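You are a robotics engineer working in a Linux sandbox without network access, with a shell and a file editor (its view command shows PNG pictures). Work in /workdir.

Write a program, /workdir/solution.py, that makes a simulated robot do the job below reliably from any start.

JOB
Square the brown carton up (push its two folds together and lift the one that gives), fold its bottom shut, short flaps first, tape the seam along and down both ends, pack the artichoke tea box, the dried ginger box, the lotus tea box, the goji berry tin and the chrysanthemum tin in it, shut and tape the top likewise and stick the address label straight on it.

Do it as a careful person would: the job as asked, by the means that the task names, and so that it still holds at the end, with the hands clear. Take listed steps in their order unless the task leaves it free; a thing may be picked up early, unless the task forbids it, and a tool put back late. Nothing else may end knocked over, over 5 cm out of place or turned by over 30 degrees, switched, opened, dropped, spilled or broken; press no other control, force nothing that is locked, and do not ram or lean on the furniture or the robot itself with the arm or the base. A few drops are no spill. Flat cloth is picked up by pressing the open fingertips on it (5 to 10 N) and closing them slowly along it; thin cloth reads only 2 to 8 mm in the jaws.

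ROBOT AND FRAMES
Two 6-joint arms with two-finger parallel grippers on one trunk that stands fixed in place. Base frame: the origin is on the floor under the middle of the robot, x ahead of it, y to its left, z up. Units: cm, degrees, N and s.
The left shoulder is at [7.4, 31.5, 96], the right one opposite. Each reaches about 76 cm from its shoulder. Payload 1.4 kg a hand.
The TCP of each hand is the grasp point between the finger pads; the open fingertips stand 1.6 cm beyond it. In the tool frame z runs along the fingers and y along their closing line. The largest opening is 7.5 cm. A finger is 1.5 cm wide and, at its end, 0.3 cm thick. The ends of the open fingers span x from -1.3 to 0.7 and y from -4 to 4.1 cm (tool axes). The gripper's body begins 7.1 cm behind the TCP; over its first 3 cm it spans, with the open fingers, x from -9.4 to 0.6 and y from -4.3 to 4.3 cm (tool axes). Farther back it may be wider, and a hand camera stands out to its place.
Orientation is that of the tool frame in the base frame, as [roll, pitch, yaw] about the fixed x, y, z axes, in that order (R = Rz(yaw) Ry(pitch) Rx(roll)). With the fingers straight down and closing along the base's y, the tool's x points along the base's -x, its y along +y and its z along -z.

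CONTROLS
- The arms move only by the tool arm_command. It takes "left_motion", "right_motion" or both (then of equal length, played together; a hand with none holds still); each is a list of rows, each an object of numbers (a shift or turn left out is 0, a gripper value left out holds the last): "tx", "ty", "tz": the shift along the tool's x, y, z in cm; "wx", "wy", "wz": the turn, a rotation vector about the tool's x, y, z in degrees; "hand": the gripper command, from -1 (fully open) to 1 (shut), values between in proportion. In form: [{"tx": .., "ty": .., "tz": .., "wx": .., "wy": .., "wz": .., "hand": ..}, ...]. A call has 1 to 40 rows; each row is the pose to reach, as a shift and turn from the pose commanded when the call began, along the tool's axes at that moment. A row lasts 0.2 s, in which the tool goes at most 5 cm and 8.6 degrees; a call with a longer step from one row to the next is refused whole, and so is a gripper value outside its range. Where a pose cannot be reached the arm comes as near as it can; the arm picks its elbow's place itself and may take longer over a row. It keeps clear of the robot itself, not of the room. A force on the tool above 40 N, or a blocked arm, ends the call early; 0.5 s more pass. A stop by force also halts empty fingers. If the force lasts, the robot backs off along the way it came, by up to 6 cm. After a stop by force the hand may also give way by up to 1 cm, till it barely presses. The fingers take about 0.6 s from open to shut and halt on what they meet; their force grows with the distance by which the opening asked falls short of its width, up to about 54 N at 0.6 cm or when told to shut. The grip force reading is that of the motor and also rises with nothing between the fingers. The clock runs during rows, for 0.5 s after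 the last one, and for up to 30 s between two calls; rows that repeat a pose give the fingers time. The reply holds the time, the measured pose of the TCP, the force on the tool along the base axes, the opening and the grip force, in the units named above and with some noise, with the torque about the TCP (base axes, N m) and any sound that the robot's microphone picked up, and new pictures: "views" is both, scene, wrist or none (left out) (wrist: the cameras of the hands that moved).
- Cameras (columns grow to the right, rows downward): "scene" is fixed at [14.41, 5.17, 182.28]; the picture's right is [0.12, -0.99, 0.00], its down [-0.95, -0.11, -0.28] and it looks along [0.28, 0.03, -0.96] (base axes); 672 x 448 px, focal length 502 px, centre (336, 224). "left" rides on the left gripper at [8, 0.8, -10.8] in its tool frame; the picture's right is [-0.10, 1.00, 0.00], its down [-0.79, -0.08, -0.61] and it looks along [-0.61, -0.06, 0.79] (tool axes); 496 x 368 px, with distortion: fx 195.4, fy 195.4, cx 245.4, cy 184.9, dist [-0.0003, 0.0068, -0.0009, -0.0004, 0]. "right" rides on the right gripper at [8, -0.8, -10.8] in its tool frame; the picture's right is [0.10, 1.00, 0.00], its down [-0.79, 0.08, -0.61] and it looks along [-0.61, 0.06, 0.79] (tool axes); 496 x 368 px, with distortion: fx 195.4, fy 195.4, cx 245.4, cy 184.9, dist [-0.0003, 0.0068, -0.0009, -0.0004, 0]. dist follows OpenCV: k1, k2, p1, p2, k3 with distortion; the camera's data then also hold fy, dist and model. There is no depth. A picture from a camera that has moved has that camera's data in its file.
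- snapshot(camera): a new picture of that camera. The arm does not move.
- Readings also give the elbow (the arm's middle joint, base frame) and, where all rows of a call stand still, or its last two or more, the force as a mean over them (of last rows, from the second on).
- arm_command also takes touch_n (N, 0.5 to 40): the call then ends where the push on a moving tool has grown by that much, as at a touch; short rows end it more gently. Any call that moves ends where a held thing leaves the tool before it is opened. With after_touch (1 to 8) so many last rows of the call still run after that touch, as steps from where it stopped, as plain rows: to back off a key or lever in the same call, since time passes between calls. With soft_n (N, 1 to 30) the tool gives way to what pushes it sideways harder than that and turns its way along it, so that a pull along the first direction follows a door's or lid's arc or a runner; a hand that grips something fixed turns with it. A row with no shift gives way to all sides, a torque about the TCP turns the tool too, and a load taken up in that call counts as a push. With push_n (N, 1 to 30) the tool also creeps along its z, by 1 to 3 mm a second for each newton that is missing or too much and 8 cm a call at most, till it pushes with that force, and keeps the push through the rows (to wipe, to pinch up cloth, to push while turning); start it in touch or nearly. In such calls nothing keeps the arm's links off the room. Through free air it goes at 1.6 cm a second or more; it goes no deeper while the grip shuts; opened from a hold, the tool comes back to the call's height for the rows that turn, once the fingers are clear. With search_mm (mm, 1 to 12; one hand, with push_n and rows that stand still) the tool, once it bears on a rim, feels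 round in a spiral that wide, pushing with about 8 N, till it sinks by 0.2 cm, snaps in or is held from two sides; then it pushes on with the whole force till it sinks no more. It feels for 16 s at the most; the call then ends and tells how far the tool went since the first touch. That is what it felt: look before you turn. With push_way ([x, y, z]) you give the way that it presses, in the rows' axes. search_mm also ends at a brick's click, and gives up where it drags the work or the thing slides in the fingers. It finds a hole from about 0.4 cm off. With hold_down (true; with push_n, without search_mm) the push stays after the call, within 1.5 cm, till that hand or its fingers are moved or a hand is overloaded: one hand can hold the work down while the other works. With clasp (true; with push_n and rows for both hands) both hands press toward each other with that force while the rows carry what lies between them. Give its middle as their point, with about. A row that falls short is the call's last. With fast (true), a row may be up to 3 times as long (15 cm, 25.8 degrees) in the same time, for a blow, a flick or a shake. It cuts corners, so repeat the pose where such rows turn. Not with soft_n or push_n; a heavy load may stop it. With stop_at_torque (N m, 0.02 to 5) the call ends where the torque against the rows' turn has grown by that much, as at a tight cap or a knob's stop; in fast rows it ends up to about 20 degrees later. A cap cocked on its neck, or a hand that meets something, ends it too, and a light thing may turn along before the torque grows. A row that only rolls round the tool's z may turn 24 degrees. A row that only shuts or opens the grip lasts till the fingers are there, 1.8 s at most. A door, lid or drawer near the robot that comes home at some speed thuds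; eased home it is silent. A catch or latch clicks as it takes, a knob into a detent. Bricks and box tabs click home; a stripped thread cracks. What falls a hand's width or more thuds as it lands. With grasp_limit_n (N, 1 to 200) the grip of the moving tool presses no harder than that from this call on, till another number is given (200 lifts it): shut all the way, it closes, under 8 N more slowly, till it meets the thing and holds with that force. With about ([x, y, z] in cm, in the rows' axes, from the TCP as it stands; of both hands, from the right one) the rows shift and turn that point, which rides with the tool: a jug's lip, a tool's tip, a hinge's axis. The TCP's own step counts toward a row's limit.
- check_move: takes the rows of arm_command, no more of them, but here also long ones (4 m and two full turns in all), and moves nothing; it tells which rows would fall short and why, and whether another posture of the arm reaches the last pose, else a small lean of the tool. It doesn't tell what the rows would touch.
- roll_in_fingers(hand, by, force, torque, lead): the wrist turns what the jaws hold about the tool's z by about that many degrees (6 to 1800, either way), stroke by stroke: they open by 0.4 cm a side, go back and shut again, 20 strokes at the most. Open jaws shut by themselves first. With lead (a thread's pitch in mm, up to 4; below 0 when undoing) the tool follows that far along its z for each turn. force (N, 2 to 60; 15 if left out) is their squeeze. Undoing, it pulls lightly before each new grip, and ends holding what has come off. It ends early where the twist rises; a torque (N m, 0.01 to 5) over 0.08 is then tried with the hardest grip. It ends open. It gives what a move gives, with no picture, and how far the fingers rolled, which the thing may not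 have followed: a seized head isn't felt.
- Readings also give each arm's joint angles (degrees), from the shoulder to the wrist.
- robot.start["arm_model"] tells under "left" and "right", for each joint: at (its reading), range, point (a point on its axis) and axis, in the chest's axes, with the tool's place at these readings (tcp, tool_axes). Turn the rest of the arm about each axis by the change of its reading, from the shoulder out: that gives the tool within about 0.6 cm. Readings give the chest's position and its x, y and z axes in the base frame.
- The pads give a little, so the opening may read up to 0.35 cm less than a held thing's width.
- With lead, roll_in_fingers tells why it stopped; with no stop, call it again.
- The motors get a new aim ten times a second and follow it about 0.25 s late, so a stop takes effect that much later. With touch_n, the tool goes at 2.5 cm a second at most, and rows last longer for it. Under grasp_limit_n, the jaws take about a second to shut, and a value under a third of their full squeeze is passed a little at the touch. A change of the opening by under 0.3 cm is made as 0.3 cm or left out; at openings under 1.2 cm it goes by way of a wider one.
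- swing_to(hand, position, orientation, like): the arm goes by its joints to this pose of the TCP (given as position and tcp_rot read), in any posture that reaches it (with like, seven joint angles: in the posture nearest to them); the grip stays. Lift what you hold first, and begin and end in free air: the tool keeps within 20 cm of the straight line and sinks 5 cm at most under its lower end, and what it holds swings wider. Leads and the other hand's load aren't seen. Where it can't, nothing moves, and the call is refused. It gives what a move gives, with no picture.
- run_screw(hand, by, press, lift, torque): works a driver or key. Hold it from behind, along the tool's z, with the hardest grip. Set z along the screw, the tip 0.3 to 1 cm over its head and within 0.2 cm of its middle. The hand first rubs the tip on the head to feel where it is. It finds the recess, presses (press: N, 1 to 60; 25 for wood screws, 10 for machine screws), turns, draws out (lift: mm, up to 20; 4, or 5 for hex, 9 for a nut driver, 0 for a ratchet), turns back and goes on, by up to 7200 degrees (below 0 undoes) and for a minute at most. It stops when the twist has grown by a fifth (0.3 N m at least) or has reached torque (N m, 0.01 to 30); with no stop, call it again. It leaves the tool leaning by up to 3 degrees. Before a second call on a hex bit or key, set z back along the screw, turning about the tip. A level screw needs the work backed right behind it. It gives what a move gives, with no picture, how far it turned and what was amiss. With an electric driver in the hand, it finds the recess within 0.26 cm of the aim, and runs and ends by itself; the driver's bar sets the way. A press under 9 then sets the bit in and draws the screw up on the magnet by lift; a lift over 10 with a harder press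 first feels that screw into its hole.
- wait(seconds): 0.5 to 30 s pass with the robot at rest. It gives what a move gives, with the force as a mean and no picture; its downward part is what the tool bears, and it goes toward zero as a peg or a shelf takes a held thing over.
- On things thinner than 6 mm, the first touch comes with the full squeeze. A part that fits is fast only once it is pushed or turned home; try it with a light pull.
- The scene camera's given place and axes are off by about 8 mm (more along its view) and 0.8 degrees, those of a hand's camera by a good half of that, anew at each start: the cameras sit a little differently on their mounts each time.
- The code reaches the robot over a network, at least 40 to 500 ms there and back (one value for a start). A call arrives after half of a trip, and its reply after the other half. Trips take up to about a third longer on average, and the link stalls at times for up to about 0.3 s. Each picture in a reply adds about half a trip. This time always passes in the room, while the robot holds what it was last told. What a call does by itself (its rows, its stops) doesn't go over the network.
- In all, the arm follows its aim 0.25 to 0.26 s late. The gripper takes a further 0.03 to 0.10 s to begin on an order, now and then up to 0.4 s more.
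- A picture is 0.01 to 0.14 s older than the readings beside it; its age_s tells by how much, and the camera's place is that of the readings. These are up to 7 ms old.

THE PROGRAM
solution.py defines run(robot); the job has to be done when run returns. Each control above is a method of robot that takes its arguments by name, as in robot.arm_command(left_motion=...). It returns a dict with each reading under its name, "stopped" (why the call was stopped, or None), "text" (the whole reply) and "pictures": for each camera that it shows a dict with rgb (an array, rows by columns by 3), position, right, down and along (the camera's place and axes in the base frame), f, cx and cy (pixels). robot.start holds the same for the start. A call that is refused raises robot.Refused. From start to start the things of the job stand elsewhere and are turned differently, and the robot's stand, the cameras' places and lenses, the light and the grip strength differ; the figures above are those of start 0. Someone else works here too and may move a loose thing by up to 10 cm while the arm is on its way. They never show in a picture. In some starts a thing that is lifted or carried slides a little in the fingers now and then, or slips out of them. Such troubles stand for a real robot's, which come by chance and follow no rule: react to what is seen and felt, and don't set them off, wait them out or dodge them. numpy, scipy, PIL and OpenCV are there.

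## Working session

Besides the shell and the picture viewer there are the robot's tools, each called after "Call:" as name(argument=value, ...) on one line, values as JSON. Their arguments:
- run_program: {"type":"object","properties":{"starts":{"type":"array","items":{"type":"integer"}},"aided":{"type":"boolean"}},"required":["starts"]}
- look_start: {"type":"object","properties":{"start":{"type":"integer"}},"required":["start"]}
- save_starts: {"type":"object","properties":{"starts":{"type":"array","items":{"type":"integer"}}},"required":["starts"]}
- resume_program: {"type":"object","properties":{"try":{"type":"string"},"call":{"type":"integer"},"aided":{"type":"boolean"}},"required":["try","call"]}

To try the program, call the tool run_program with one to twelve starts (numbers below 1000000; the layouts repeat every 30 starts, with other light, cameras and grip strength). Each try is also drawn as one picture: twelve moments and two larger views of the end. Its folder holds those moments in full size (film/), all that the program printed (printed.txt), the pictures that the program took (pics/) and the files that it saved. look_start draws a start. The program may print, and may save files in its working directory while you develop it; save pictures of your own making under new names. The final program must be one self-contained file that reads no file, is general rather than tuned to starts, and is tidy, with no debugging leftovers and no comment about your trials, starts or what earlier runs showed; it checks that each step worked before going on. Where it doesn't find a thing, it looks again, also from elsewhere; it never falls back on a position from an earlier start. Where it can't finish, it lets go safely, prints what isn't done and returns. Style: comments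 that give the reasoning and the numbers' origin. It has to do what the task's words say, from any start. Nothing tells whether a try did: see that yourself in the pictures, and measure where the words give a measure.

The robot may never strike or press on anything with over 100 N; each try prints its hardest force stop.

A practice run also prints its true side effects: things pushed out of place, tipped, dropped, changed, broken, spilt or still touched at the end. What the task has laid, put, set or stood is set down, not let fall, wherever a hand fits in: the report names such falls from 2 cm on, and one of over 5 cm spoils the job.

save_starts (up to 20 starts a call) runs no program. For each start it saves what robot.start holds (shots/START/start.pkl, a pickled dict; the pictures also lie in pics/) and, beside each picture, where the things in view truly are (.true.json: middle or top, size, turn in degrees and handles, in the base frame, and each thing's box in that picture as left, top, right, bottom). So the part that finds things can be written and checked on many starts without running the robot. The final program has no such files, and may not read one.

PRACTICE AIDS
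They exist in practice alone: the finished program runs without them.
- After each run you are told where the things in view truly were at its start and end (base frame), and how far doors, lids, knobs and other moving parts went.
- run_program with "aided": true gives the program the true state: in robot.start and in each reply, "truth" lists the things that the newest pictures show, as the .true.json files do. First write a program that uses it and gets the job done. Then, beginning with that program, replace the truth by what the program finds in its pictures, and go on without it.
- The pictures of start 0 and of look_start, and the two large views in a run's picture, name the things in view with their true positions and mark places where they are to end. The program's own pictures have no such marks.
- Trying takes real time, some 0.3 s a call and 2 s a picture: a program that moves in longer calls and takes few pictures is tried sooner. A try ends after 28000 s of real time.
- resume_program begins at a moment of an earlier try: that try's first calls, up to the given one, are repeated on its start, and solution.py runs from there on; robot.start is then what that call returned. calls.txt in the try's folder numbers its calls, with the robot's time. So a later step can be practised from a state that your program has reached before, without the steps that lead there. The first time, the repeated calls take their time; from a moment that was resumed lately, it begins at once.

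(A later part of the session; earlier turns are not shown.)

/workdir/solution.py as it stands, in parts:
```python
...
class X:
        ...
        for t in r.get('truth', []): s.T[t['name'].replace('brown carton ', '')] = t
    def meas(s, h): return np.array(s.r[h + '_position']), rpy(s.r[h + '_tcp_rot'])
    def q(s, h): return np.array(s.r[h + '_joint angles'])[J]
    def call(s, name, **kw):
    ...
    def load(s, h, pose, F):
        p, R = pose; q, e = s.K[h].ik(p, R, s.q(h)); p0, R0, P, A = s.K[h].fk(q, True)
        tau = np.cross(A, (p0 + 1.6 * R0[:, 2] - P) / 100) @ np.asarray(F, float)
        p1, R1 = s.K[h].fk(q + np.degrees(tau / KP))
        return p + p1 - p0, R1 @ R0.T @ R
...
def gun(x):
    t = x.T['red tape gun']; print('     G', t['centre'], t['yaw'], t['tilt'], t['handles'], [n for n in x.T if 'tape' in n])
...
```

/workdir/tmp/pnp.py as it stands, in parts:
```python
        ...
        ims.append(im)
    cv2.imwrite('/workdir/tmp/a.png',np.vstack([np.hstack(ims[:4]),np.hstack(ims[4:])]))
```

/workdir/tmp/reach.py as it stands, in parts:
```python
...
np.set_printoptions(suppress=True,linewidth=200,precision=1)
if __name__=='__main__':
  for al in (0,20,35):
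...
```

```bash
cd /workdir; cat > src/a_geom.py <<'E'
import math

import cv2
import numpy as np
from scipy.optimize import least_squares
from scipy.spatial.transform import Rotation

SIDES = ('left', 'right')
X, Y, Z = np.eye(3)


def vec(*v):
    return np.array(v, float)


def norm(v):
    return float(np.linalg.norm(v))


def unit(v):
    return np.asarray(v, float) / norm(v)


def sin(deg):
    return math.sin(math.radians(deg))


def cos(deg):
    return math.cos(math.radians(deg))


def wrap(deg, period=360):
    return (deg + period / 2) % period - period / 2


def heading(v):
    return math.degrees(math.atan2(v[1], v[0]))


def turn(v):
    """Rotation matrix of a rotation vector in degrees."""
    return cv2.Rodrigues(np.radians(np.asarray(v, float)))[0]


def turn_of(R):
    return np.degrees(Rotation.from_matrix(R).as_rotvec())


def nearest_rotation(M):
    u, _, vt = np.linalg.svd(M)
    return u @ vt


def frame(z, y):
    """Axes with z as given and y as near to the given one as it can be."""
    z = unit(z)
    x = unit(np.cross(y, z))
    return np.column_stack([x, np.cross(z, x), z])


def tool(yaw=0, pitch=0, roll=0, spin=0):
    """Fingers down, then spun about themselves, raised to point ahead (pitch),
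    leaned to point to the left (roll) and turned about the vertical (yaw)."""
    return turn(yaw * Z) @ turn(roll * X) @ turn(-pitch * Y) @ frame(-Z, Y) @ turn(spin * Z)


class Pose:
    """A place and its axes; 'a @ b' is b, given in a's axes."""

    def __init__(self, p=(0, 0, 0), R=None):
        self.p = np.array(p, float)
        self.R = np.eye(3) if R is None else R

    def __matmul__(self, other):
        if isinstance(other, Pose):
            return Pose(self.p + self.R @ other.p, self.R @ other.R)
        return self.p + np.asarray(other, float) @ self.R.T

    def __add__(self, shift):
        return Pose(self.p + shift, self.R)

    def inv(self):
        return Pose(-self.R.T @ self.p, self.R.T)

    def toward(self, other, share):
        return Pose(self.p + share * (other.p - self.p), self.R @ turn(share * turn_of(self.R.T @ other.R)))

    def gap(self, other):
        return norm(other.p - self.p), norm(turn_of(self.R.T @ other.R))


TIP = vec(0, 0, 1.6)  # the fingertips in the tool frame


def tip_at(point, R):
    return Pose(point - R @ TIP, R)


JOINTS = [0, 1, 3, 4, 5, 6]  # the third of the seven readings belongs to no joint


class Chain:
    """Kinematics of one arm, from the robot's own arm model."""

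    def __init__(self, start, side):
        model, chest = start['arm_model'][side], np.array(start['chest position'])
        self.zero = np.array(model['at'])[JOINTS]
        self.low, self.high = np.array(model['range'])[JOINTS].T
        self.points = np.array(model['point'])[JOINTS] + chest
        self.axes = np.array([unit(model['axis'][j]) for j in JOINTS])
        self.tcp = Pose(np.array(model['tcp']) + chest, nearest_rotation(np.array(model['tool_axes']).T))

    def links(self, q):
        """The tool's pose, and each joint's point and axis."""
        R, t, points, axes = np.eye(3), np.zeros(3), [], []
        for point, axis, angle in zip(self.points, self.axes, q - self.zero):
            points.append(R @ point + t)
            axes.append(R @ axis)
            Q = turn(axis * angle)
            t, R = t + R @ (point - Q @ point), R @ Q
        return Pose(t, R) @ self.tcp, np.array(points), np.array(axes)

    def pose(self, q):
        return self.links(q)[0]

    def track(self, goal, q):
        """Joint angles for a pose, in the posture nearest to q, and what is missed (cm)."""
        q = np.array(q, float)
        for _ in range(40):
            now, points, axes = self.links(q)
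            miss = np.r_[goal.p - now.p, 20 * np.radians(turn_of(goal.R @ now.R.T))]
            if norm(miss) < 0.02:
                break
            jac = np.vstack([np.cross(axes, now.p - points).T, 20 * axes.T])
            step = np.degrees(jac.T @ np.linalg.solve(jac @ jac.T + 0.3 * np.eye(6), miss))
            q = np.clip(q + step * min(1, 20 / abs(step).max()), self.low, self.high)
        return q, norm(miss)

    def solve(self, goal):
        """Joint angles for a pose, with the arm pointing at it, and what is missed."""
        base = -heading(goal @ vec(-4.4, 0, -16.6) - self.points[0])
        best = None
        for wrist in ((30, 90, 0), (-30, 90, 90), (-30, 90, -90)):
            found = self.track(goal, [base, 30, 100, *wrist])
            if best is None or found[1] < best[1]:
                best = found
            if best[1] < 0.05:
                break
        return best

    def margin(self, q):
        return float(np.minimum(q - self.low, self.high - q).min())
E
cat > src/b_move.py <<'E'


# The joints act as springs (N m per radian; from how far the tool gives under a known force).
STIFFNESS = vec(80, 80, 80, 10, 10, 10)
ROW_S = 0.2


class Arms:
    """Moves the arms to poses in the base frame. The robot takes rows relative to the
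    pose last commanded, so that pose (the aim) is kept here."""

    def __init__(self, robot, start):
        self.robot = robot
        self.chain = {s: Chain(start, s) for s in SIDES}
        self.reply = robot.start
        self.aim = {s: self.pose(s) for s in SIDES}

    def call(self, control, **args):
        reply = getattr(self.robot, control)(**args)
        if control != 'snapshot':
            self.reply = reply
        return reply

    def pose(self, side):
        angles = self.reply[side + '_tcp_rot']
        return Pose(self.reply[side + '_position'], Rotation.from_euler('xyz', angles, degrees=True).as_matrix())

    def tip(self, side):
        return self.pose(side) @ TIP

    def joints(self, side):
        return np.array(self.reply[side + '_joint angles'])[JOINTS]

    def width(self, side):
        return self.reply[side + '_width']

    def pressing(self, side, pose, force, at=TIP):
        """The aim at which a hand that is held at this pose pushes with this force."""
        chain = self.chain[side]
        q, _ = chain.track(pose, self.joints(side))
        now, points, axes = chain.links(q)
        torque = np.cross(axes, (now @ at - points) / 100) @ force
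        return chain.pose(q + np.degrees(torque / STIFFNESS)) @ now.inv() @ pose

    def move(self, speed=20, spin=40, opening=None, rest=0, **args):
        """Straight lines through the poses given as left= and right= (cm/s, degrees/s).
        Returns why the robot stopped, or None."""
        ways = {s: args.pop(s) for s in SIDES if s in args}
        ways = {s: [w] if isinstance(w, Pose) else w for s, w in ways.items()}
        rows = {s: [self.aim[s]] for s in ways}
        for k in range(max(map(len, ways.values()))):
            legs = {s: (rows[s][-1], way[min(k, len(way) - 1)]) for s, way in ways.items()}
            far, round_ = np.max([a.gap(b) for a, b in legs.values()], axis=0)
            count = max(1, math.ceil(max(far / speed, round_ / spin) / ROW_S - 1e-6))
            for s, (a, b) in legs.items():
                rows[s] += [a.toward(b, (i + 1) / count) for i in range(count)]
        rows = {s: r[1:] + r[-1:] * rest for s, r in rows.items()}
        for first in range(0, len(next(iter(rows.values()))), 40):
            part = {s: r[first:first + 40] for s, r in rows.items()}
            motions = {s + '_motion': [self.row(s, p, opening) for p in part[s]] for s in part}
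            reply = self.call('arm_command', **motions, **args)
            for s in part:
                short = s + ' hand out of reach' in reply['text']
                self.aim[s] = self.pose(s) if reply['stopped'] or short else part[s][-1]
            if reply['stopped']:
                return reply['stopped']
        return None

    def row(self, side, pose, opening):
        step = self.aim[side].inv() @ pose
        row = dict(zip(('tx', 'ty', 'tz', 'wx', 'wy', 'wz'), map(float, np.r_[step.p, turn_of(step.R)].round(4))))
        if opening and side in opening:
            row['hand'] = float(np.clip(1 - 2 * opening[side] / 7.5, -1, 1))
        return row

    def grip(self, side, opening, **args):
        return self.move(**{side: self.aim[side]}, opening={side: opening}, rest=2, **args)

    def by_joints(self, side, *goals):
        """Poses along the way on which the joints turn evenly from goal to goal."""
        chain, way = self.chain[side], [self.aim[side]]
        q, _ = chain.track(way[0], self.joints(side))
        for goal in goals:
            end, _ = chain.solve(goal)
            fine = [chain.pose(q + t * (end - q)) for t in np.linspace(0, 1, 81)[1:]]
            for pose, after in zip(fine, fine[1:]):
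                far, round_ = way[-1].gap(after)
                if far > 3.9 or round_ > 7.9:
                    way.append(pose)
            way.append(goal)
            q = end
        return way[1:]

    def travel(self, opening=None, **goals):
        ways = {s: self.by_joints(s, *([g] if isinstance(g, Pose) else g)) for s, g in goals.items()}
        return self.move(**ways, opening=opening)
E
cat > src/z_dev.py <<'E'

# ---------------- development layer ----------------
import json, time, os
np.set_printoptions(suppress=True, linewidth=200)
_LOG = open('log.txt', 'w'); _DAT = open('dat.jsonl', 'w')
def print(*a):
    _LOG.write(' '.join(map(str, a)) + '\n'); _LOG.flush()
FP = {29: [20.4, 2.1, 185], 59: [14, 56.4, 167.4], 89: [26, 3.5, 181.4], 119: [17.9, -17, 178.9], 149: [16, 36.9, 176.8], 179: [17.2, 1.3, 182.7], 209: [24.4, -20.2, 177.9], 239: [30.6, -62.7, 146.9], 269: [15, -59.6, 194.8], 299: [10.7, 29.4, 207.9], 329: [21.9, 15.8, 183.9], 359: [21.5, 1.5, 181.6]}
def variant(robot):
    c = np.array(robot.start['pictures']['scene']['position'])
    return int(np.argmin([norm(c - p) for p in FP.values()]))
def f1(v): return '(' + ' '.join('%.1f' % x for x in v) + ')'
class Dev(Arms):
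    def __init__(s, robot, start=None):
        super().__init__(robot, start or robot.start); s.n = 0; s.T = {}; s.take(robot.start)
    def take(s, r):
        s.new = {t['name'].replace('brown carton ', ''): t for t in r.get('truth', [])}; s.T.update(s.new)
    def call(s, control, **kw):
        s.n += 1; r = super().call(control, **kw); s.take(r)
        extra = [l[:150] for l in r['text'].split('\n') if l and not l.startswith(('left_', 'right_', 'chest', 'clock', 'left joints', 'right joints', 'stopped'))]
        if control != 'snapshot' and (extra or r['stopped']): print('   >>', s.n, (r['stopped'] or '')[:80], *[e for e in extra if 'stops so far' not in e])
        return r
    def snap(s, *cams):
        for c in cams: r = s.call('snapshot', camera=c)
        return r
    def show(s, tag='', hands=SIDES, more=''):
        _DAT.write(json.dumps(dict(n=s.n, tag=tag, cmd={h: [s.aim[h].p.tolist(), s.aim[h].R.tolist()] for h in SIDES}, r={k: v for k, v in s.reply.items() if k not in ('pictures', 'text', 'arm_model')})) + '\n'); _DAT.flush()
        o = '%d %s' % (s.n, tag)
        for h in hands:
            o += ' |%s %s e%.1f F%s' % (h[0], f1(s.tip(h)), s.pose(h).gap(s.aim[h])[0], str(np.round(s.reply[h + '_wrist_force']).astype(int).tolist()).replace(',', ''))
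            if 0.1 < s.width(h) < 7.3: o += ' w%.2f' % s.width(h)
        print(o, more)
        if hasattr(s.robot, 'mark'): s.robot.mark(tag)
    def carton(s):
        c = s.T.get('brown carton')
        return 'C ' + ('%s y%.0f t%.0f ' % (f1(c['centre']), c['yaw'], c['tilt']) if c else '') + ' '.join('%s=%.0f' % (''.join(w[0] for w in n.split()), t['now']) for n, t in s.T.items() if 'now' in t and ('wall' in n and n[0] == 'l' or 'flap' in n and abs(t['now']) > 1))
    def thing(s, name):
        t = s.T.get(name)
        return '' if not t else '%s y%.0f t%.0f z%s %s' % (f1(t['centre']), t['yaw'], t['tilt'], f1(t['foot_top_z']), f1(t['handles'][0]) if 'handles' in t else '')
def look_pose(side, place, target, down):
    sg = 1 if side == 'left' else -1
    Rc = nearest_rotation(np.column_stack([[-0.10 * sg, 1, 0], [-0.79, -0.08 * sg, -0.61], [-0.61, -0.06 * sg, 0.79]]))
    return Pose(place, frame(vec(*target) - place, down)) @ Pose([8, 0.8 * sg, -10.8], Rc).inv()
E
cat > tmp/fake.py <<'E'
"""offline stand-in: python tmp/fake.py START [draw tags]: kinematics + clearance only"""
import sys,pickle,json,os,importlib.util,numpy as np,cv2
os.makedirs('/workdir/tmp/fk',exist_ok=True); os.chdir('/workdir/tmp/fk')
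sp=importlib.util.spec_from_file_location('sol','/workdir/solution.py'); S=importlib.util.module_from_spec(sp); sp.loader.exec_module(S)
from scipy.spatial.transform import Rotation
def box(a,b): return np.array([[x,y,z] for x in(a[0],b[0]) for y in(a[1],b[1]) for z in(a[2],b[2])],float)
def parts(w):
    h=w/2; P=[]
    for s in(1,-1): P.append(np.array([[x,s*(h+t),1.6] for x in(-1.0,.6) for t in(0,.3)]+[[x,s*(h+t),-6.6] for x in(-7,.8) for t in(0,1.8)]))
    P+=[box((-9.4,-4.3,-10.1),(.6,4.3,-7.1)),box((-7.5,-3,-19.5),(-1.4,3,-10))]
    P.append(box((-2.1,-2.1,-2.4),(2.1,2.1,0))@np.array([[0,1,0],[-.79,0,-.61],[-.61,0,.79]])+[8,0,-10.8]); P.append(box((0,-1,-13.5),(8,1,-12)))
    return P
def dense(P):
    return np.vstack([P]+[(P[:,None]*t+P[None]*(1-t)).reshape(-1,3) for t in(.25,.5)])
class Refused(Exception): pass
class Fake:
    Refused=Refused
    def __init__(s,n):
        s.start=pickle.load(open('/workdir/shots/%d/start.pkl'%n,'rb')); s.start['truth']=json.load(open('/workdir/shots/29/pics/000_scene.true.json'))['things']
        s.K={h:S.Chain(s.start,h) for h in S.SIDES}; s.q={h:np.array(s.start[h+'_joint angles'])[S.JOINTS] for h in S.SIDES}; s.w={h:7.5 for h in S.SIDES}; s.t=0; s.n=0; s.ims=[]; s.extra=[]; s.tags=sys.argv[2:]
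    def body(s,h):
        T,P,A=s.K[h].links(s.q[h]); W=T@np.array([-4.45,0,-16.6])
        return [T@p for p in parts(s.w[h])],[(P[1],P[2],4.5),(P[2],P[3],4.5),(P[3],W,4.5)]
    def balls(s,h):
        G,C=s.body(h); g=np.unique(np.vstack([dense(p) for p in G]).round(1),axis=0)
        return np.vstack([np.c_[g,np.zeros(len(g))]]+[[np.r_[a+(b-a)*t,r] for t in np.linspace(0,1,7)] for a,b,r in C])
    def check(s,W):
        B={h:s.balls(h) for h in S.SIDES}
        for h,b in B.items():
            on=b[:,0]>29; W[h+' table']=min(W.get(h+' table',99),(b[on,2]-b[on,3]-74).min()+2.2 if on.any() else 99)
            b2=b[np.linalg.norm(b[:,:2]-s.K[h].points[0][:2],axis=1)>12]
            W[h+' plate']=min(W.get(h+' plate',99),(np.linalg.norm(np.maximum(abs(b2[:,:3]-[4.5,0,87])-[12,42,2.5],0),axis=1)-b2[:,3]).min())
            m=(b[:,1]<16)&(b[:,1]>-30)&(b[:,2]<108); W[h+' board']=min(W.get(h+' board',99),(68+(b[m,2]-74)*.3-b[m,0]-b[m,3]).min() if m.any() else 99)
            W[h+' joint']=min(W.get(h+' joint',99),s.K[h].margin(s.q[h])-1)
        a,b=B['left'],B['right']; from scipy.spatial.distance import cdist
        W['arms']=min(W.get('arms',99),(cdist(a[:,:3],b[:,:3])-a[:,3:]-b[:,3]).min()-1)
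    def reply(s,text='',stopped=None):
        r=dict(s.start,text=text,stopped=stopped,clock=s.t)
        for h in S.SIDES:
            T=s.K[h].pose(s.q[h]); r[h+'_position']=T.p.tolist(); r[h+'_tcp_rot']=Rotation.from_matrix(T.R).as_euler('xyz',degrees=True).tolist(); r[h+'_joint angles']=np.insert(s.q[h],2,0).tolist(); r[h+'_width']=s.w[h]
        return r
    def snapshot(s,camera): s.n+=1; return s.reply()
    def wait(s,seconds): s.n+=1; s.t+=seconds; return s.reply()
    def arm_command(s,left_motion=None,right_motion=None,touch_n=None,**kw):
        s.n+=1; M={h:m for h,m in(('left',left_motion),('right',right_motion)) if m}; T0={h:s.K[h].pose(s.q[h]) for h in M}; last=dict(T0); W={}; text=''; stop=None
        for i in range(len(next(iter(M.values())))):
            for h in M:
                r=M[h][i]; T=T0[h]@S.Pose([r['tx'],r['ty'],r['tz']],S.turn([r['wx'],r['wy'],r['wz']])); d,a=last[h].gap(T); last[h]=T
                if d>5 or a>8.6: raise Refused('long row %s %.1f %.1f'%(h,d,a))
                if touch_n and (T@S.TIP)[2]<74: T=T+[0,0,74-(T@S.TIP)[2]]; stop='touch'
                q,e=s.K[h].track(T,s.q[h])
                if abs(q-s.q[h]).max()>25: text+='%s jump %s\n'%(h,(q-s.q[h]).round())
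                s.q[h]=q
                if e>.1 and 'out of reach' not in text: text+='%s hand out of reach row %d %.1f q%s\n'%(h,i,e,q.round())
                if 'hand' in r: s.w[h]=(1-r['hand'])*3.75
            s.t+=.2; s.check(W)
            if stop: break
        s.t+=.8; bad=' '.join('%s=%.1f'%kv for kv in W.items() if kv[1]<2)
        return s.reply(text+('CLEAR '+bad if bad else ''),stop)
    def mark(s,tag):
        if tag not in s.tags: return
        im=np.full((440,1300,3),255,np.uint8); k=4.4
        views=[lambda P:np.c_[250-P[:,1]*k,400-P[:,0]*k],lambda P:np.c_[740-P[:,1]*k,400-(P[:,2]-60)*k],lambda P:np.c_[960+P[:,0]*k,400-(P[:,2]-60)*k]]
        for v in views:
            def hull(P,c): cv2.polylines(im,[cv2.convexHull(np.int32(v(np.array(P,float))))],True,c,1,cv2.LINE_AA)
            for B in (box((30,-45,72),(75,48,74)),box((-7,-42,85),(16.5,42,89)),box((54,-37.5,74),(66,-25.5,81.5)),box((48,16,74),(68,37,78.8))): hull(B,(170,170,170))
            for P in s.extra: hull(P,(0,130,200))
            for h,c in(('left',(200,0,0)),('right',(0,0,200))):
                G,C=s.body(h)
                for P in G: hull(P,c)
                for a,b,r in C: hull([e+r*np.array(d)/np.linalg.norm(d) for e in(a,b) for d in np.ndindex(3,3,3) for d in[np.array(d)-1] if d.any()],c)
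        cv2.putText(im,'%d %s'%(s.n,tag),(5,15),0,.5,(0,0,0)); s.ims.append(im)
if __name__=='__main__':
    for n in sys.argv[1].split(','):
        f=Fake(int(n)); S._LOG.seek(0); S._LOG.truncate()
        try: S.run(f)
        finally:
            L=open('log.txt').read().split('\n'); print('==',n,'t=%.0f'%f.t,'calls',f.n); o=[];
            for a,b in zip(L,L[1:]+['']):
                if a.startswith('   >>') and ('CLEAR' in a or 'reach' in a or 'jump' in a): print(a[:170],'<'+b[:14]+'>')
            if f.ims: cv2.imwrite('/workdir/tmp/a.png',np.vstack(f.ims[:6]))
E
cat > exp/e6.py <<'E'
HOME = dict(left=Pose([28, 40, 100], tool(0, 20)), right=Pose([28, -40, 100], tool(0, 20)))
def squaring(x, tries):
    x.travel(opening=dict(left=0, right=0), **HOME); x.snap('scene')
    for (lp, lr, lz, rp, rr, rz, lift) in tries:
        t = x.T['left wall']; c = vec(t['pivot'][0], t['pivot'][1], 74)
        RL, RR = tool(0, lp, -lr), tool(0, rp, rr)
        A, C = c + [-1.5, 15.3, 0], c + [-1.5, -22.3, 0]
        L = lambda P, f=0: x.pressing('left', tip_at(P, RL), -f * Y)
        R = lambda P, f=0: x.pressing('right', tip_at(P, RR), f * Y)
        x.travel(left=L(A + [0, 1.2, 10]), right=R(C + [0, -1.2, 10]))
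        x.move(left=L(A + [0, 1.2, 1.5]), right=R(C + [0, -1.2, 1.5]), speed=15)
        x.move(left=L(A + [0, 1.2, -2]), speed=2.5, touch_n=5); x.move(right=R(C + [0, -1.2, -2]), speed=2.5, touch_n=5)
        A[2], C[2] = x.tip('left')[2] + lz, x.tip('right')[2] + rz
        print('TRY', (lp, lr, lz, rp, rr, rz, lift), f1(x.tip('left')), f1(x.tip('right')))
        x.move(left=L(A + [0, 1.2, 0]), right=R(C + [0, -1.2, 0]), speed=3)
        x.move(left=L(A, 2), right=R(C, 2), speed=3); x.move(left=L(A, 6), right=R(C, 6), speed=6); x.show('f6')
        for f in (10, 18, 24, 30):
            x.move(left=L(A, f), right=R(C + lift * Z, f), speed=6)
            op = x.T['left wall']['now']
            if op > 8 or norm(x.tip('left') - x.tip('right')) < 35: break
        x.show('f%d' % f, more=x.carton())
        if op > 8: return A, C, L, RR
        x.move(left=L(A), right=R(C + lift * Z), speed=8)
        x.move(left=[L(A + [0, 1, 1]), L(A + [0, 1, 8])], right=[R(C + [0, -1.2, 1]), R(C + [0, -1.2, 8])], speed=10)
def erect(x, A, C, L, RR):
    B = C + 15.2 * Y; B[2] = 74.35
    arc = lambda th, r=15.2: r * vec(0, -cos(th), sin(th))
    R = lambda P, f=0, Q=RR: x.pressing('right', tip_at(P, Q), f * Y)
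    for th in (35, 55, 70, 85):
        x.move(left=L(A, 4), right=R(B + arc(th), 4), speed=8); x.show('th%d' % th, more=x.carton())
    x.snap('scene')
    return B, arc
def overbend(x, B, arc):
    x.move(left=x.aim['left'] + [0, 1, 14], speed=15); x.travel(left=HOME['left'])
    x.show('alone', more=x.carton())
    Q = x.aim['right'].R; p = x.tip('right')
    x.move(right=[tip_at(B + arc(45), Q), tip_at(B + arc(35, 19), Q)], speed=8); x.show('rel', more=x.carton())
    t = x.T['left wall']; th = t['now']; B = vec(*x.T['brown carton']['centre']) + [0, -11, 0.2]
def EG(x, al, dz, u):
    x.travel(right=HOME['right'], left=Pose([30, 40, 98], tool(45, 10)))
    def hand(G): return G @ Pose([u, 3.1, dz], frame([sin(al), 0, -cos(al)], -Y))
    G0 = Pose([34.4, 14.9, 76.9], turn(-90 * Z)); gun = lambda: x.thing('red tape gun')
    x.travel(left=hand(G0) + 9 * Z, right=look_pose('right', vec(36, -2, 92), (38, 24, 77), X + Y - Z)); x.snap('right')
    x.move(left=hand(G0), speed=8); x.show('at', ['left'], gun())
    x.grip('left', 0); x.show('grip', ['left'], gun()); x.snap('right', 'left')
    for dz2 in (1.5, 3, 6, 12):
        x.move(left=hand(G0) + dz2 * Z, speed=5); x.show('lift', ['left'], gun())
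        if x.width('left') < 1: return
    x.call('wait', seconds=2); x.show('wait', ['left'], gun() + str(x.reply.get('left_mean force'))); x.snap('right')
    psi = 60; d = vec(cos(psi), sin(psi), 0); n = np.cross(Z, d)
    def G(P, lean):
        uu = -Z * cos(lean) - d * sin(lean); return Pose(P, np.column_stack([uu, np.cross(n, uu), n]))
    P = vec(43, -10, 76.5)
    x.travel(right=HOME['right'])
    x.travel(left=[hand(G0) + 16 * Z, hand(G(P + 8 * Z, 15))]); x.show('over', ['left'], gun())
    RP = tool(75, 50); pin = vec(50, -17, 75.2)
    x.travel(right=tip_at(pin + 4 * Z, RP), opening=dict(right=0)); x.move(right=x.pressing('right', tip_at(pin, RP), -12 * Z), speed=5); x.snap('right')
    x.show('pin', more=gun())
    x.move(left=hand(G(P - 3 * Z, 15)), speed=2.5, touch_n=4); x.show('touch', ['left'], gun()); x.snap('right')
    P[2] = (x.pose('left') @ hand(Pose()).inv()).p[2]
    roller = hand(Pose()).inv().p
    for s in (0, 3, 6, 9, 12):
        x.move(left=x.pressing('left', hand(G(P + s * d, 15)), -6 * Z, roller), speed=4); x.show('draw', ['left'], gun() + ' ' + x.carton())
    x.snap('right', 'scene')
    x.move(left=hand(G(P + 14 * d + 3 * Z, 15)), speed=4); x.show('up', ['left'], gun()); x.snap('right')
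    for lean, s, z in ((-15, 15, 3.5), (-40, 16, 3.5), (-60, 17, 5), (-60, 21, 6), (-40, 25, 12)):
        x.move(left=hand(G(P + s * d + z * Z, lean)), speed=6, spin=25); x.show('tip%d' % lean, ['left'], gun()); x.snap('right')
    x.snap('scene'); print([n for n in x.T])
def EL(x, pitch, spin):
    x.travel(opening=dict(right=3), **HOME); x.snap('scene')
    lab = lambda: x.thing('address label')
    R = tool(0, pitch, 0, spin); E = vec(57.7 - 5.7, -31.5, 81.5)
    x.travel(right=Pose(E - 5 * X + 8 * Z, R), left=look_pose('left', vec(46, -4, 92), (52, -30, 80), -Z))
    x.move(right=Pose(E - 4 * X, R), speed=10); x.snap('right', 'left')
    x.move(right=Pose(E + 0.2 * X, R), speed=5); x.show('at', ['right'], lab()); x.snap('right', 'left')
    x.grip('right', 0); x.show('grip', ['right'], lab())
    for k in (2, 5, 10):
        x.move(right=Pose(E - k * X + 0.3 * k * Z, R), speed=5); x.show('pull', ['right'], lab()); x.snap('left')
    x.snap('right')
    R2 = tool(35, 60, 0, spin); P = vec(42, -18, 78.)
    x.move(right=[Pose(E - 10 * X + 9 * Z, R), Pose(P + 10 * Z, R2)], speed=10); x.show('carry', ['right'], lab()); x.snap('right', 'left')
    for dz in (3, 0, -1.5):
        x.move(right=Pose(P + dz * Z, R2), speed=5); x.show('down', ['right'], lab()); x.snap('left')
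    x.snap('right')
    x.grip('right', 1.5); x.show('open', ['right'], lab()); x.snap('left')
    x.move(right=Pose(P + [-4, -3, 0], R2), speed=5); x.show('back', ['right'], lab()); x.snap('right', 'left', 'scene')
def ES(x, tries):
    r = squaring(x, tries)
    if r: overbend(x, *erect(x, *r))
def run(robot):
    x = Dev(robot); V = variant(robot)
    ok = (18, 30, .1, 22, 45, .5, 1.5)
    S = [[(18, 30, 0, 22, 45, 0, 3), (18, 30, 0, 22, 20, 0, 3), ok], [(18, 5, 0, 22, 5, 0, 1.5), (18, 5, 0, 22, 5, 0, 4), ok], [(18, 15, 0, 22, 15, 0, 2), (18, 15, 0, 22, 30, .3, 2), ok],
         [ok, (18, 36, 0, 22, 45, .3, 3), (18, 36, 0, 22, 45, .6, 3)], [(18, 36, 0, 22, 60, 0, 3), (18, 10, 0, 22, 45, 0, 5), ok], [(18, -10, 0, 22, -10, 0, 2), (18, 15, 0, 22, -10, 0, 2), ok]]
    if V < 4: EG(x, *[(0, -1, -19.5), (15, -1, -19.5), (0, -0.2, -23.5), (0, -0.2, -19.5)][V])
    elif V < 10: ES(x, S[V - 4])
    else: EL(x, *[(75, 90), (60, -90)][V - 10])
E
cat > mk.sh <<'E'
#!/bin/bash
cat "$@" > /workdir/solution.py
E
./mk.sh src/a_geom.py src/b_move.py src/z_dev.py exp/e6.py; time python3 tmp/fake.py 29,59,149,299,329,359
```

```text
== 29 t=11 calls 8
== 59 t=12 calls 8
== 149 t=3 calls 2Traceback (most recent call last):
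  File "/workdir/tmp/fake.py", line 76, in <module>
    try: S.run(f)
         ~~~~~^^^
  File "/workdir/solution.py", line 387, in run
    elif V < 10: ES(x, S[V - 4])
                 ~~^^^^^^^^^^^^^
  File "/workdir/solution.py", line 379, in ES
    r = squaring(x, tries)
  File "/workdir/solution.py", line 296, in squaring
    t = x.T['left wall']; c = vec(t['pivot'][0], t['pivot'][1], 74)
        ~~~^^^^^^^^^^^^^
KeyError: 'left wall'

real	0m1.688s
user	0m1.419s
sys	0m0.221s
```

```bash
cd /workdir; sed -i "s#s.start\['truth'\]=json.load(open('/workdir/shots/29/pics/000_scene.true.json'))\['things'\]#s.start['truth']=sum([json.load(open('/workdir/shots/%d/pics/000_scene.true.json'%k))['things'] for k in(29,27)],[])#; s#if 'hand' in r: s.w\[h\]=(1-r\['hand'\])\*3.75#if 'hand' in r: s.w[h]=max((1-r['hand'])*3.75,2.2 if len(M[h])==3 and r['tx']==r['tz']==0 else 0)#" tmp/fake.py
python3 - <<'E'
s=open('/workdir/exp/e6.py').read()
s=s.replace("""        t = x.T['left wall']; c = vec(t['pivot'][0], t['pivot'][1], 74)
""","""        c = vec(*x.T['brown carton']['centre'][:2], 74) - 4 * Y
""").replace("op = x.T['left wall']['now']","op = max([180 - t['now'] if n == 'back wall' else t['now'] for n, t in x.new.items() if 'wall' in n] + [0])").replace("    t = x.T['left wall']; th = t['now']; B = vec(*x.T['brown carton']['centre']) + [0, -11, 0.2]\n","")
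s=s.replace("x.travel(opening=dict(left=0, right=0), **HOME); x.snap('scene')","x.T.setdefault('brown carton', dict(centre=[46.8, 1, 74.2], yaw=-90, tilt=0)); x.travel(opening=dict(left=0, right=0), **HOME); x.snap('scene')")
open('/workdir/exp/e6.py','w').write(s)
s=open('/workdir/src/z_dev.py').read()
s=s.replace("('wall' in n and n[0] == 'l' or","('wall' in n and n in s.new or")
open('/workdir/src/z_dev.py','w').write(s)
E
./mk.sh src/a_geom.py src/b_move.py src/z_dev.py exp/e6.py; time python3 tmp/fake.py 59,149,269,299,329,359,29 at pin tip-60
```

```text
== 59 t=62 calls 40
   >> 17  CLEAR right table=-1.8 <18 pin |l (46.>
   >> 19  CLEAR right table=-1.8 <19 touch |l (4>
   >> 21  CLEAR right table=-1.8 <21 draw |l (44>
   >> 22  CLEAR right table=-1.8 <22 draw |l (45>
   >> 23  CLEAR right table=-1.8 <23 draw |l (46>
   >> 24  CLEAR right table=-1.8 <24 draw |l (48>
   >> 25  CLEAR right table=-1.8 <25 draw |l (49>
   >> 28  CLEAR right table=-1.8 <28 up |l (53.0>
   >> 30  CLEAR right table=-1.8 <30 tip-15 |l (>
   >> 32  CLEAR right table=-1.8 <32 tip-40 |l (>
   >> 34  CLEAR right table=-1.8 <34 tip-60 |l (>
   >> 36  CLEAR right table=-1.8 <36 tip-60 |l (>
   >> 38  CLEAR right table=-1.8 <38 tip-40 |l (>
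== 149 t=49 calls 32
   >> 5 touch CLEAR left table=1.9 <   >> 6 touch >
   >> 6 touch CLEAR left table=1.9 right table=1.8 <TRY (18, 30, 0>
   >> 7  CLEAR left table=1.9 right table=1.8 <   >> 8  CLEAR>
   >> 8  CLEAR left table=2.0 right table=1.9 <9 f6 |l (45.0 >
   >> 11  CLEAR left table=1.9 <   >> 15 touch>
   >> 15 touch CLEAR left table=1.9 <   >> 16 touch>
   >> 16 touch CLEAR left table=1.9 right table=1.9 <TRY (18, 30, 0>
   >> 17  CLEAR left table=1.9 right table=1.9 <   >> 18  CLEA>
   >> 18  CLEAR left table=2.0 right table=2.0 <19 f6 |l (45.0>
   >> 21  CLEAR left table=1.9 <   >> 25 touch>
   >> 25 touch CLEAR left table=1.9 <   >> 26 touch>
   >> 26 touch CLEAR left table=1.9 right table=1.8 <TRY (18, 30, 0>
   >> 27  CLEAR left table=2.0 <29 f6 |l (45.0>
   >> 31  CLEAR left table=2.0 <>
== 269 t=49 calls 32
   >> 5 touch CLEAR left table=1.9 <   >> 6 touch >
   >> 6 touch CLEAR left table=1.9 right table=1.8 <TRY (18, 36, 0>
   >> 7  CLEAR left table=1.9 right table=1.8 <   >> 8  CLEAR>
   >> 8  CLEAR left table=2.0 right table=1.9 <9 f6 |l (44.8 >
   >> 11  CLEAR left table=1.9 <   >> 15 touch>
   >> 15 touch CLEAR left table=2.0 <   >> 16 touch>
   >> 16 touch CLEAR left table=2.0 right table=1.8 <TRY (18, 10, 0>
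   >> 17  CLEAR left table=2.0 right table=1.8 <   >> 18  CLEA>
   >> 18  CLEAR right table=1.9 <19 f6 |l (45.7>
   >> 21  CLEAR left table=2.0 <   >> 25 touch>
   >> 25 touch CLEAR left table=1.9 <   >> 26 touch>
   >> 26 touch CLEAR left table=1.9 right table=1.8 <TRY (18, 30, 0>
   >> 27  CLEAR left table=2.0 <29 f6 |l (45.0>
   >> 31  CLEAR left table=2.0 <>
== 299 t=49 calls 32
   >> 5 touch CLEAR left table=2.0 <   >> 6 touch >
   >> 6 touch CLEAR left table=2.0 right table=1.9 <TRY (18, -10, >
   >> 7  CLEAR left table=2.0 right table=1.9 <   >> 8  CLEAR>
   >> 8  CLEAR left table=2.0 right table=1.9 <   >> 9  CLEAR>
   >> 9  CLEAR right table=2.0 <9 f6 |l (46.2 >
   >> 11  CLEAR left table=2.0 <   >> 15 touch>
   >> 15 touch CLEAR left table=1.9 <   >> 16 touch>
   >> 16 touch CLEAR left table=1.9 right table=1.9 <TRY (18, 15, 0>
   >> 17  CLEAR left table=1.9 right table=1.9 <   >> 18  CLEA>
   >> 18  CLEAR left table=2.0 right table=1.9 <19 f6 |l (45.6>
   >> 21  CLEAR left table=1.9 <   >> 25 touch>
   >> 25 touch CLEAR left table=1.9 <   >> 26 touch>
   >> 26 touch CLEAR left table=1.9 right table=1.8 <TRY (18, 30, 0>
   >> 27  CLEAR left table=2.0 <29 f6 |l (45.0>
   >> 31  CLEAR left table=2.0 <>
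== 329 t=31 calls 33
   >> 3  left hand out of reach row 26 1.6 q[  38.   88.   71.  -83.   55. -118.] CLEAR left table=-1.0 left board=1.7 left joint=-1.0 <   >> 4  right>
   >> 4  right hand out of reach row 2 0.1 q[-13.  40. 153. -88.  77.  86.] CLEAR left table=-1.0 left joint=-1.0 right joint=-1.0 <   >> 7  CLEAR>
   >> 7  CLEAR left table=-1.0 left joint=-1.0 right joint=-0.5 <7 at |r (53.7 >
   >> 10  CLEAR left table=-1.0 left joint=-1.0 right joint=1.5 <10 grip |r (53>
   >> 11  right hand out of reach row 2 0.6 q[-12.  48. 146. -88.  78.  87.] CLEAR left table=-1.0 left joint=-1.0 right joint=-1.0 <11 pull |r (51>
   >> 13  right hand out of reach row 0 0.8 q[-12.  48. 148. -88.  78.  87.] CLEAR left table=-1.0 left joint=-1.0 right joint=-1.0 <13 pull |r (47>
   >> 15  right hand out of reach row 0 1.3 q[-14.  45. 156. -88.  77.  86.] CLEAR left table=-1.0 left joint=-1.0 right plate=-2.0 right joint=-1.0 <15 pull |r (40>
   >> 18  CLEAR left table=-1.0 left joint=-1.0 right plate=-1.2 right joint=0.2 <18 carry |r (4>
   >> 21  CLEAR left table=-1.0 left joint=-1.0 arms=0.8 <21 down |r (43>
   >> 23  CLEAR left table=-1.0 left joint=-1.0 <23 down |r (43>
   >> 25  CLEAR left table=-1.0 left joint=-1.0 <25 down |r (43>
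   >> 28  CLEAR left table=-1.0 left joint=-1.0 <28 open |r (43>
   >> 30  CLEAR left table=-1.0 left joint=-1.0 <30 back |r (39>
== 359 t=32 calls 33
   >> 3  left hand out of reach row 26 1.6 q[  38.   87.   71.  -83.   55. -118.] CLEAR left table=-0.9 left board=1.8 left joint=-1.0 <   >> 4  CLEAR>
   >> 4  CLEAR left table=-0.9 left joint=-1.0 <   >> 7  CLEAR>
   >> 7  CLEAR left table=-0.9 left joint=-1.0 <7 at |r (53.5 >
   >> 10  CLEAR left table=-0.9 left joint=-1.0 <10 grip |r (53>
   >> 11  CLEAR left table=-0.9 left joint=-1.0 <11 pull |r (51>
   >> 13  CLEAR left table=-0.9 left joint=-1.0 <13 pull |r (48>
   >> 15  CLEAR left table=-0.9 left joint=-1.0 <15 pull |r (43>
   >> 18  CLEAR left table=-0.9 left joint=-1.0 <18 carry |r (4>
   >> 21  CLEAR left table=-0.9 left joint=-1.0 right plate=1.8 arms=0.8 <21 down |r (43>
   >> 23  CLEAR left table=-0.9 left joint=-1.0 right plate=0.7 <23 down |r (43>
   >> 25  CLEAR left table=-0.9 left joint=-1.0 right plate=0.6 right joint=1.6 <25 down |r (43>
   >> 28  CLEAR left table=-0.9 left joint=-1.0 right plate=0.6 right joint=1.6 <28 open |r (43>
   >> 30  right hand out of reach row 1 0.3 q[ 17.  49. 161. -88.  75. -99.] CLEAR left table=-0.9 left joint=-1.0 right table=1.4 right plate=-2.8 right joint=-1.0 <30 back |r (37>
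== 29 t=61 calls 40
   >> 17  CLEAR right table=-1.8 <18 pin |l (46.>
   >> 19  CLEAR right table=-1.8 <19 touch |l (4>
   >> 21  CLEAR right table=-1.8 <21 draw |l (44>
   >> 22  CLEAR right table=-1.8 <22 draw |l (46>
   >> 23  CLEAR right table=-1.8 <23 draw |l (47>
   >> 24  CLEAR right table=-1.8 <24 draw |l (49>
   >> 25  CLEAR right table=-1.8 <25 draw |l (50>
   >> 28  CLEAR right table=-1.8 <28 up |l (53.1>
   >> 30  CLEAR right table=-1.8 <30 tip-15 |l (>
   >> 32  CLEAR right table=-1.8 <32 tip-40 |l (>
   >> 34  CLEAR left plate=1.6 right table=-1.8 <34 tip-60 |l (>
   >> 36  CLEAR left plate=2.0 right table=-1.8 <36 tip-60 |l (>
   >> 38  CLEAR right table=-1.8 <38 tip-40 |l (>
real	0m10.077s
user	0m10.033s
sys	0m0.224s
```

View /workdir/tmp/a.png

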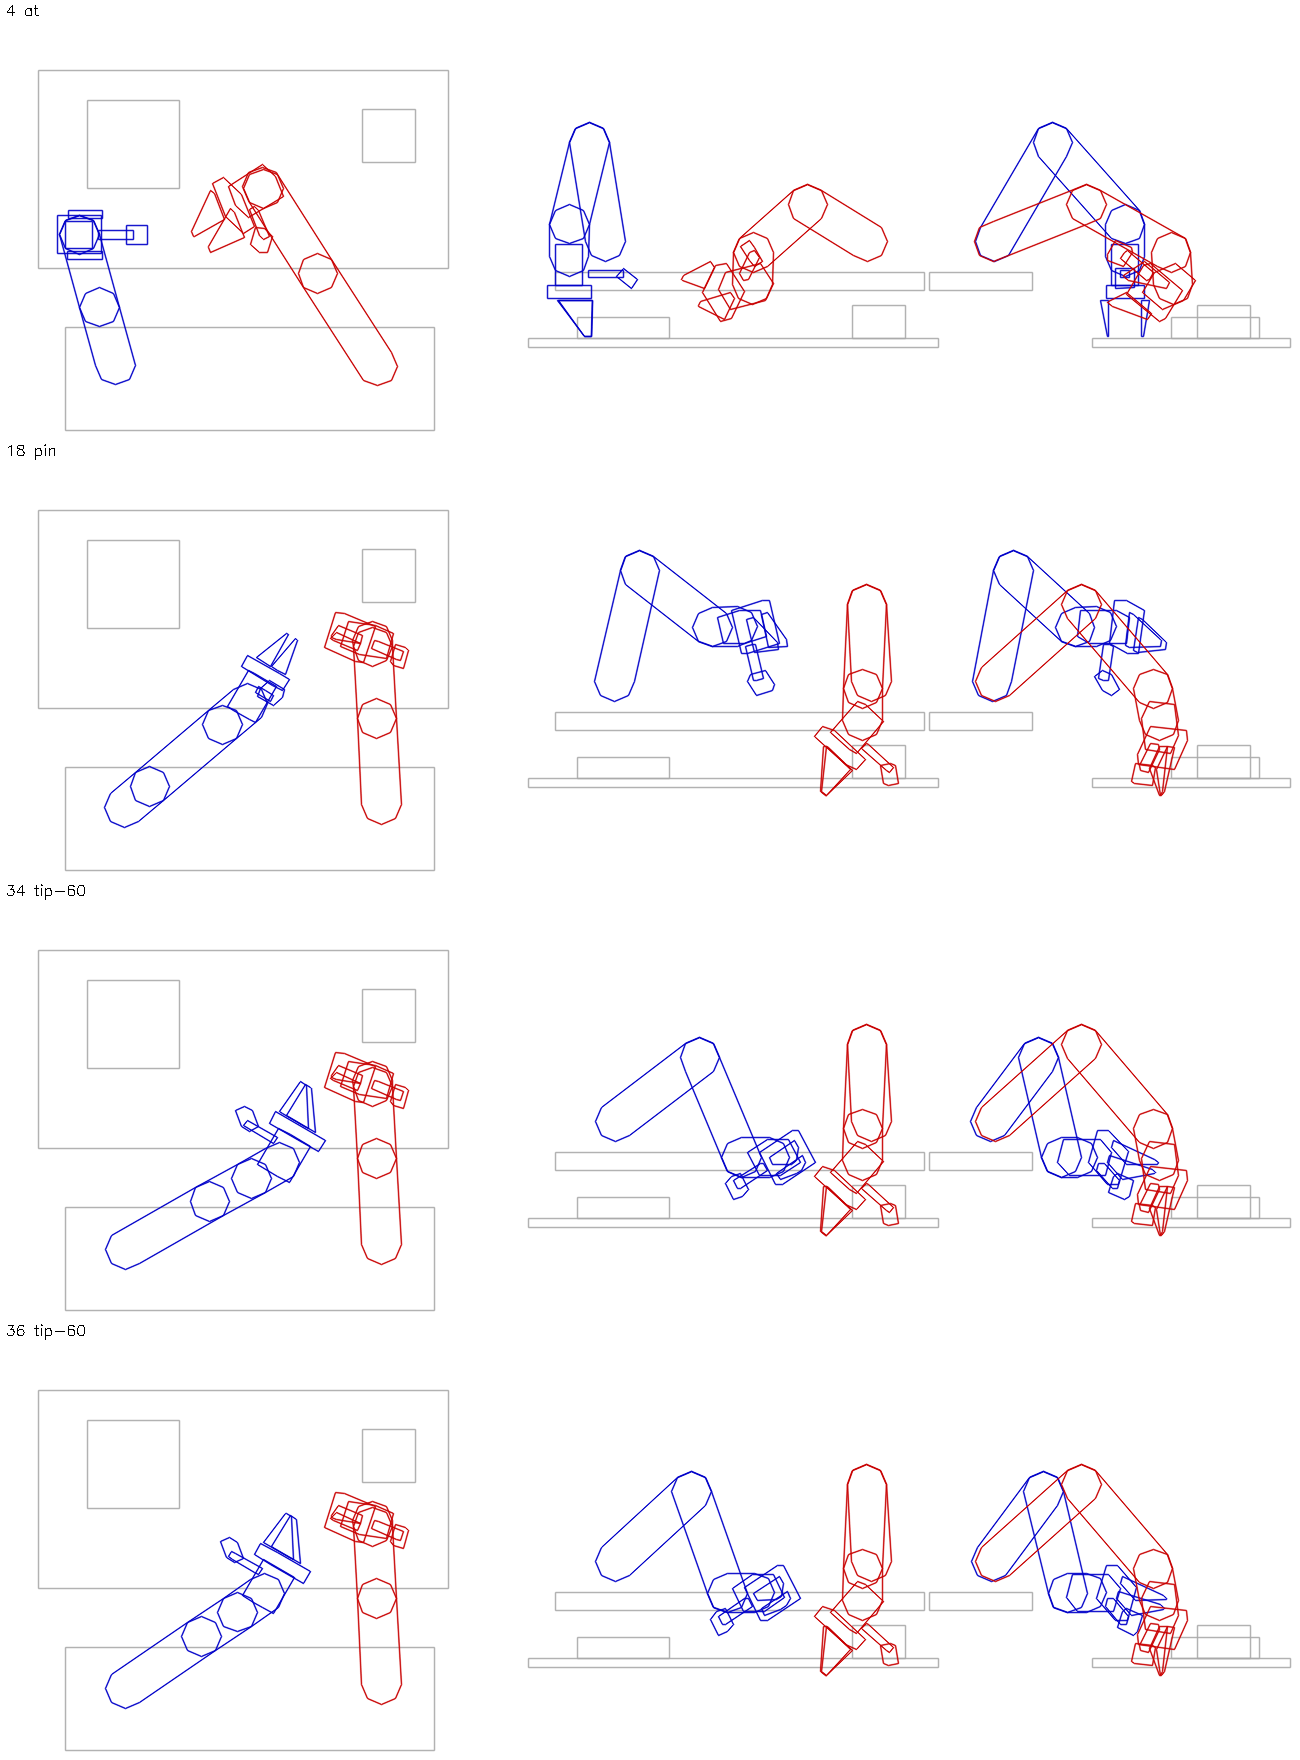

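```bash
cd /workdir; python3 - <<'E'
s=open('tmp/fake.py').read()
s=s.replace("""            for a,b in zip(L,L[1:]+['']):
                if a.startswith('   >>') and ('CLEAR' in a or 'reach' in a or 'jump' in a): print(a[:170],'<'+b[:14]+'>')""","""            import re; last=set()
            for i,a in enumerate(L):
                if a.startswith('   >>') and ('CLEAR' in a or 'reach' in a or 'jump' in a):
                    k=set(re.findall(r'[a-z ]+=|reach|jump',a.replace('CLEAR','.').replace('touch','')))
                    if k-last: print(a[3:150],'<'+next((b for b in L[i:] if b[:1].isdigit()),'')[:14]+'>')
                    last=k""").replace("-74).min()+2.2","-74).min()+2.6")
open('tmp/fake.py','w').write(s)
s=open('exp/e6.py').read()
s=s.replace("RP = tool(75, 50)","RP = tool(85, 35)").replace("look_pose('left', vec(46, -4, 92), (52, -30, 80), -Z)","look_pose('left', vec(44, 2, 90), (52, -30, 82), Z)").replace("[(75, 90), (60, -90)]","[(66, 90), (55, -90)]").replace("P = vec(42, -18, 78.)","P = vec(46, -20, 78.)").replace("R2 = tool(35, 60, 0, spin)","R2 = tool(15, pitch - 8, 0, spin)")
open('exp/e6.py','w').write(s)
E
./mk.sh src/a_geom.py src/b_move.py src/z_dev.py exp/e6.py; python3 tmp/fake.py 59,89,149,269,299,329,359
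```

```text
== 59 t=62 calls 40
>> 17  CLEAR right table=-0.5 <18 pin |l (46.>
>> 34  CLEAR right table=-0.5 arms=0.2 <34 tip-60 |l (>
== 89 t=63 calls 40
>> 17  CLEAR right table=-0.5 <18 pin |l (46.>
>> 34  CLEAR left plate=0.2 right table=-0.5 arms=1.3 <34 tip-60 |l (>
== 149 t=49 calls 32
== 269 t=49 calls 32
== 299 t=49 calls 32
== 329 t=27 calls 33
>> 15  CLEAR right plate=1.7 <15 pull |r (43>
== 359 t=29 calls 33
>> 18  CLEAR arms=0.1 <18 carry |r (4>
```

```bash
cd /workdir; sed -i 's/((-15, 15, 3.5), (-40, 16, 3.5), (-60, 17, 5), (-60, 21, 6), (-40, 25, 12))/((-15, 15, 3.5), (-35, 17, 3.5), (-50, 20, 5), (-50, 24, 6), (-30, 27, 12))/; s/vec(44, 2, 90)/vec(44, 6, 90)/' exp/e6.py; ./mk.sh src/a_geom.py src/b_move.py src/z_dev.py exp/e6.py; python3 tmp/fake.py 59,89,359
```

```text
== 59 t=61 calls 40
>> 17  CLEAR right table=-0.5 <18 pin |l (46.>
== 89 t=62 calls 40
>> 17  CLEAR right table=-0.5 <18 pin |l (46.>
== 359 t=28 calls 33
>> 18  CLEAR arms=1.7 <18 carry |r (4>
```

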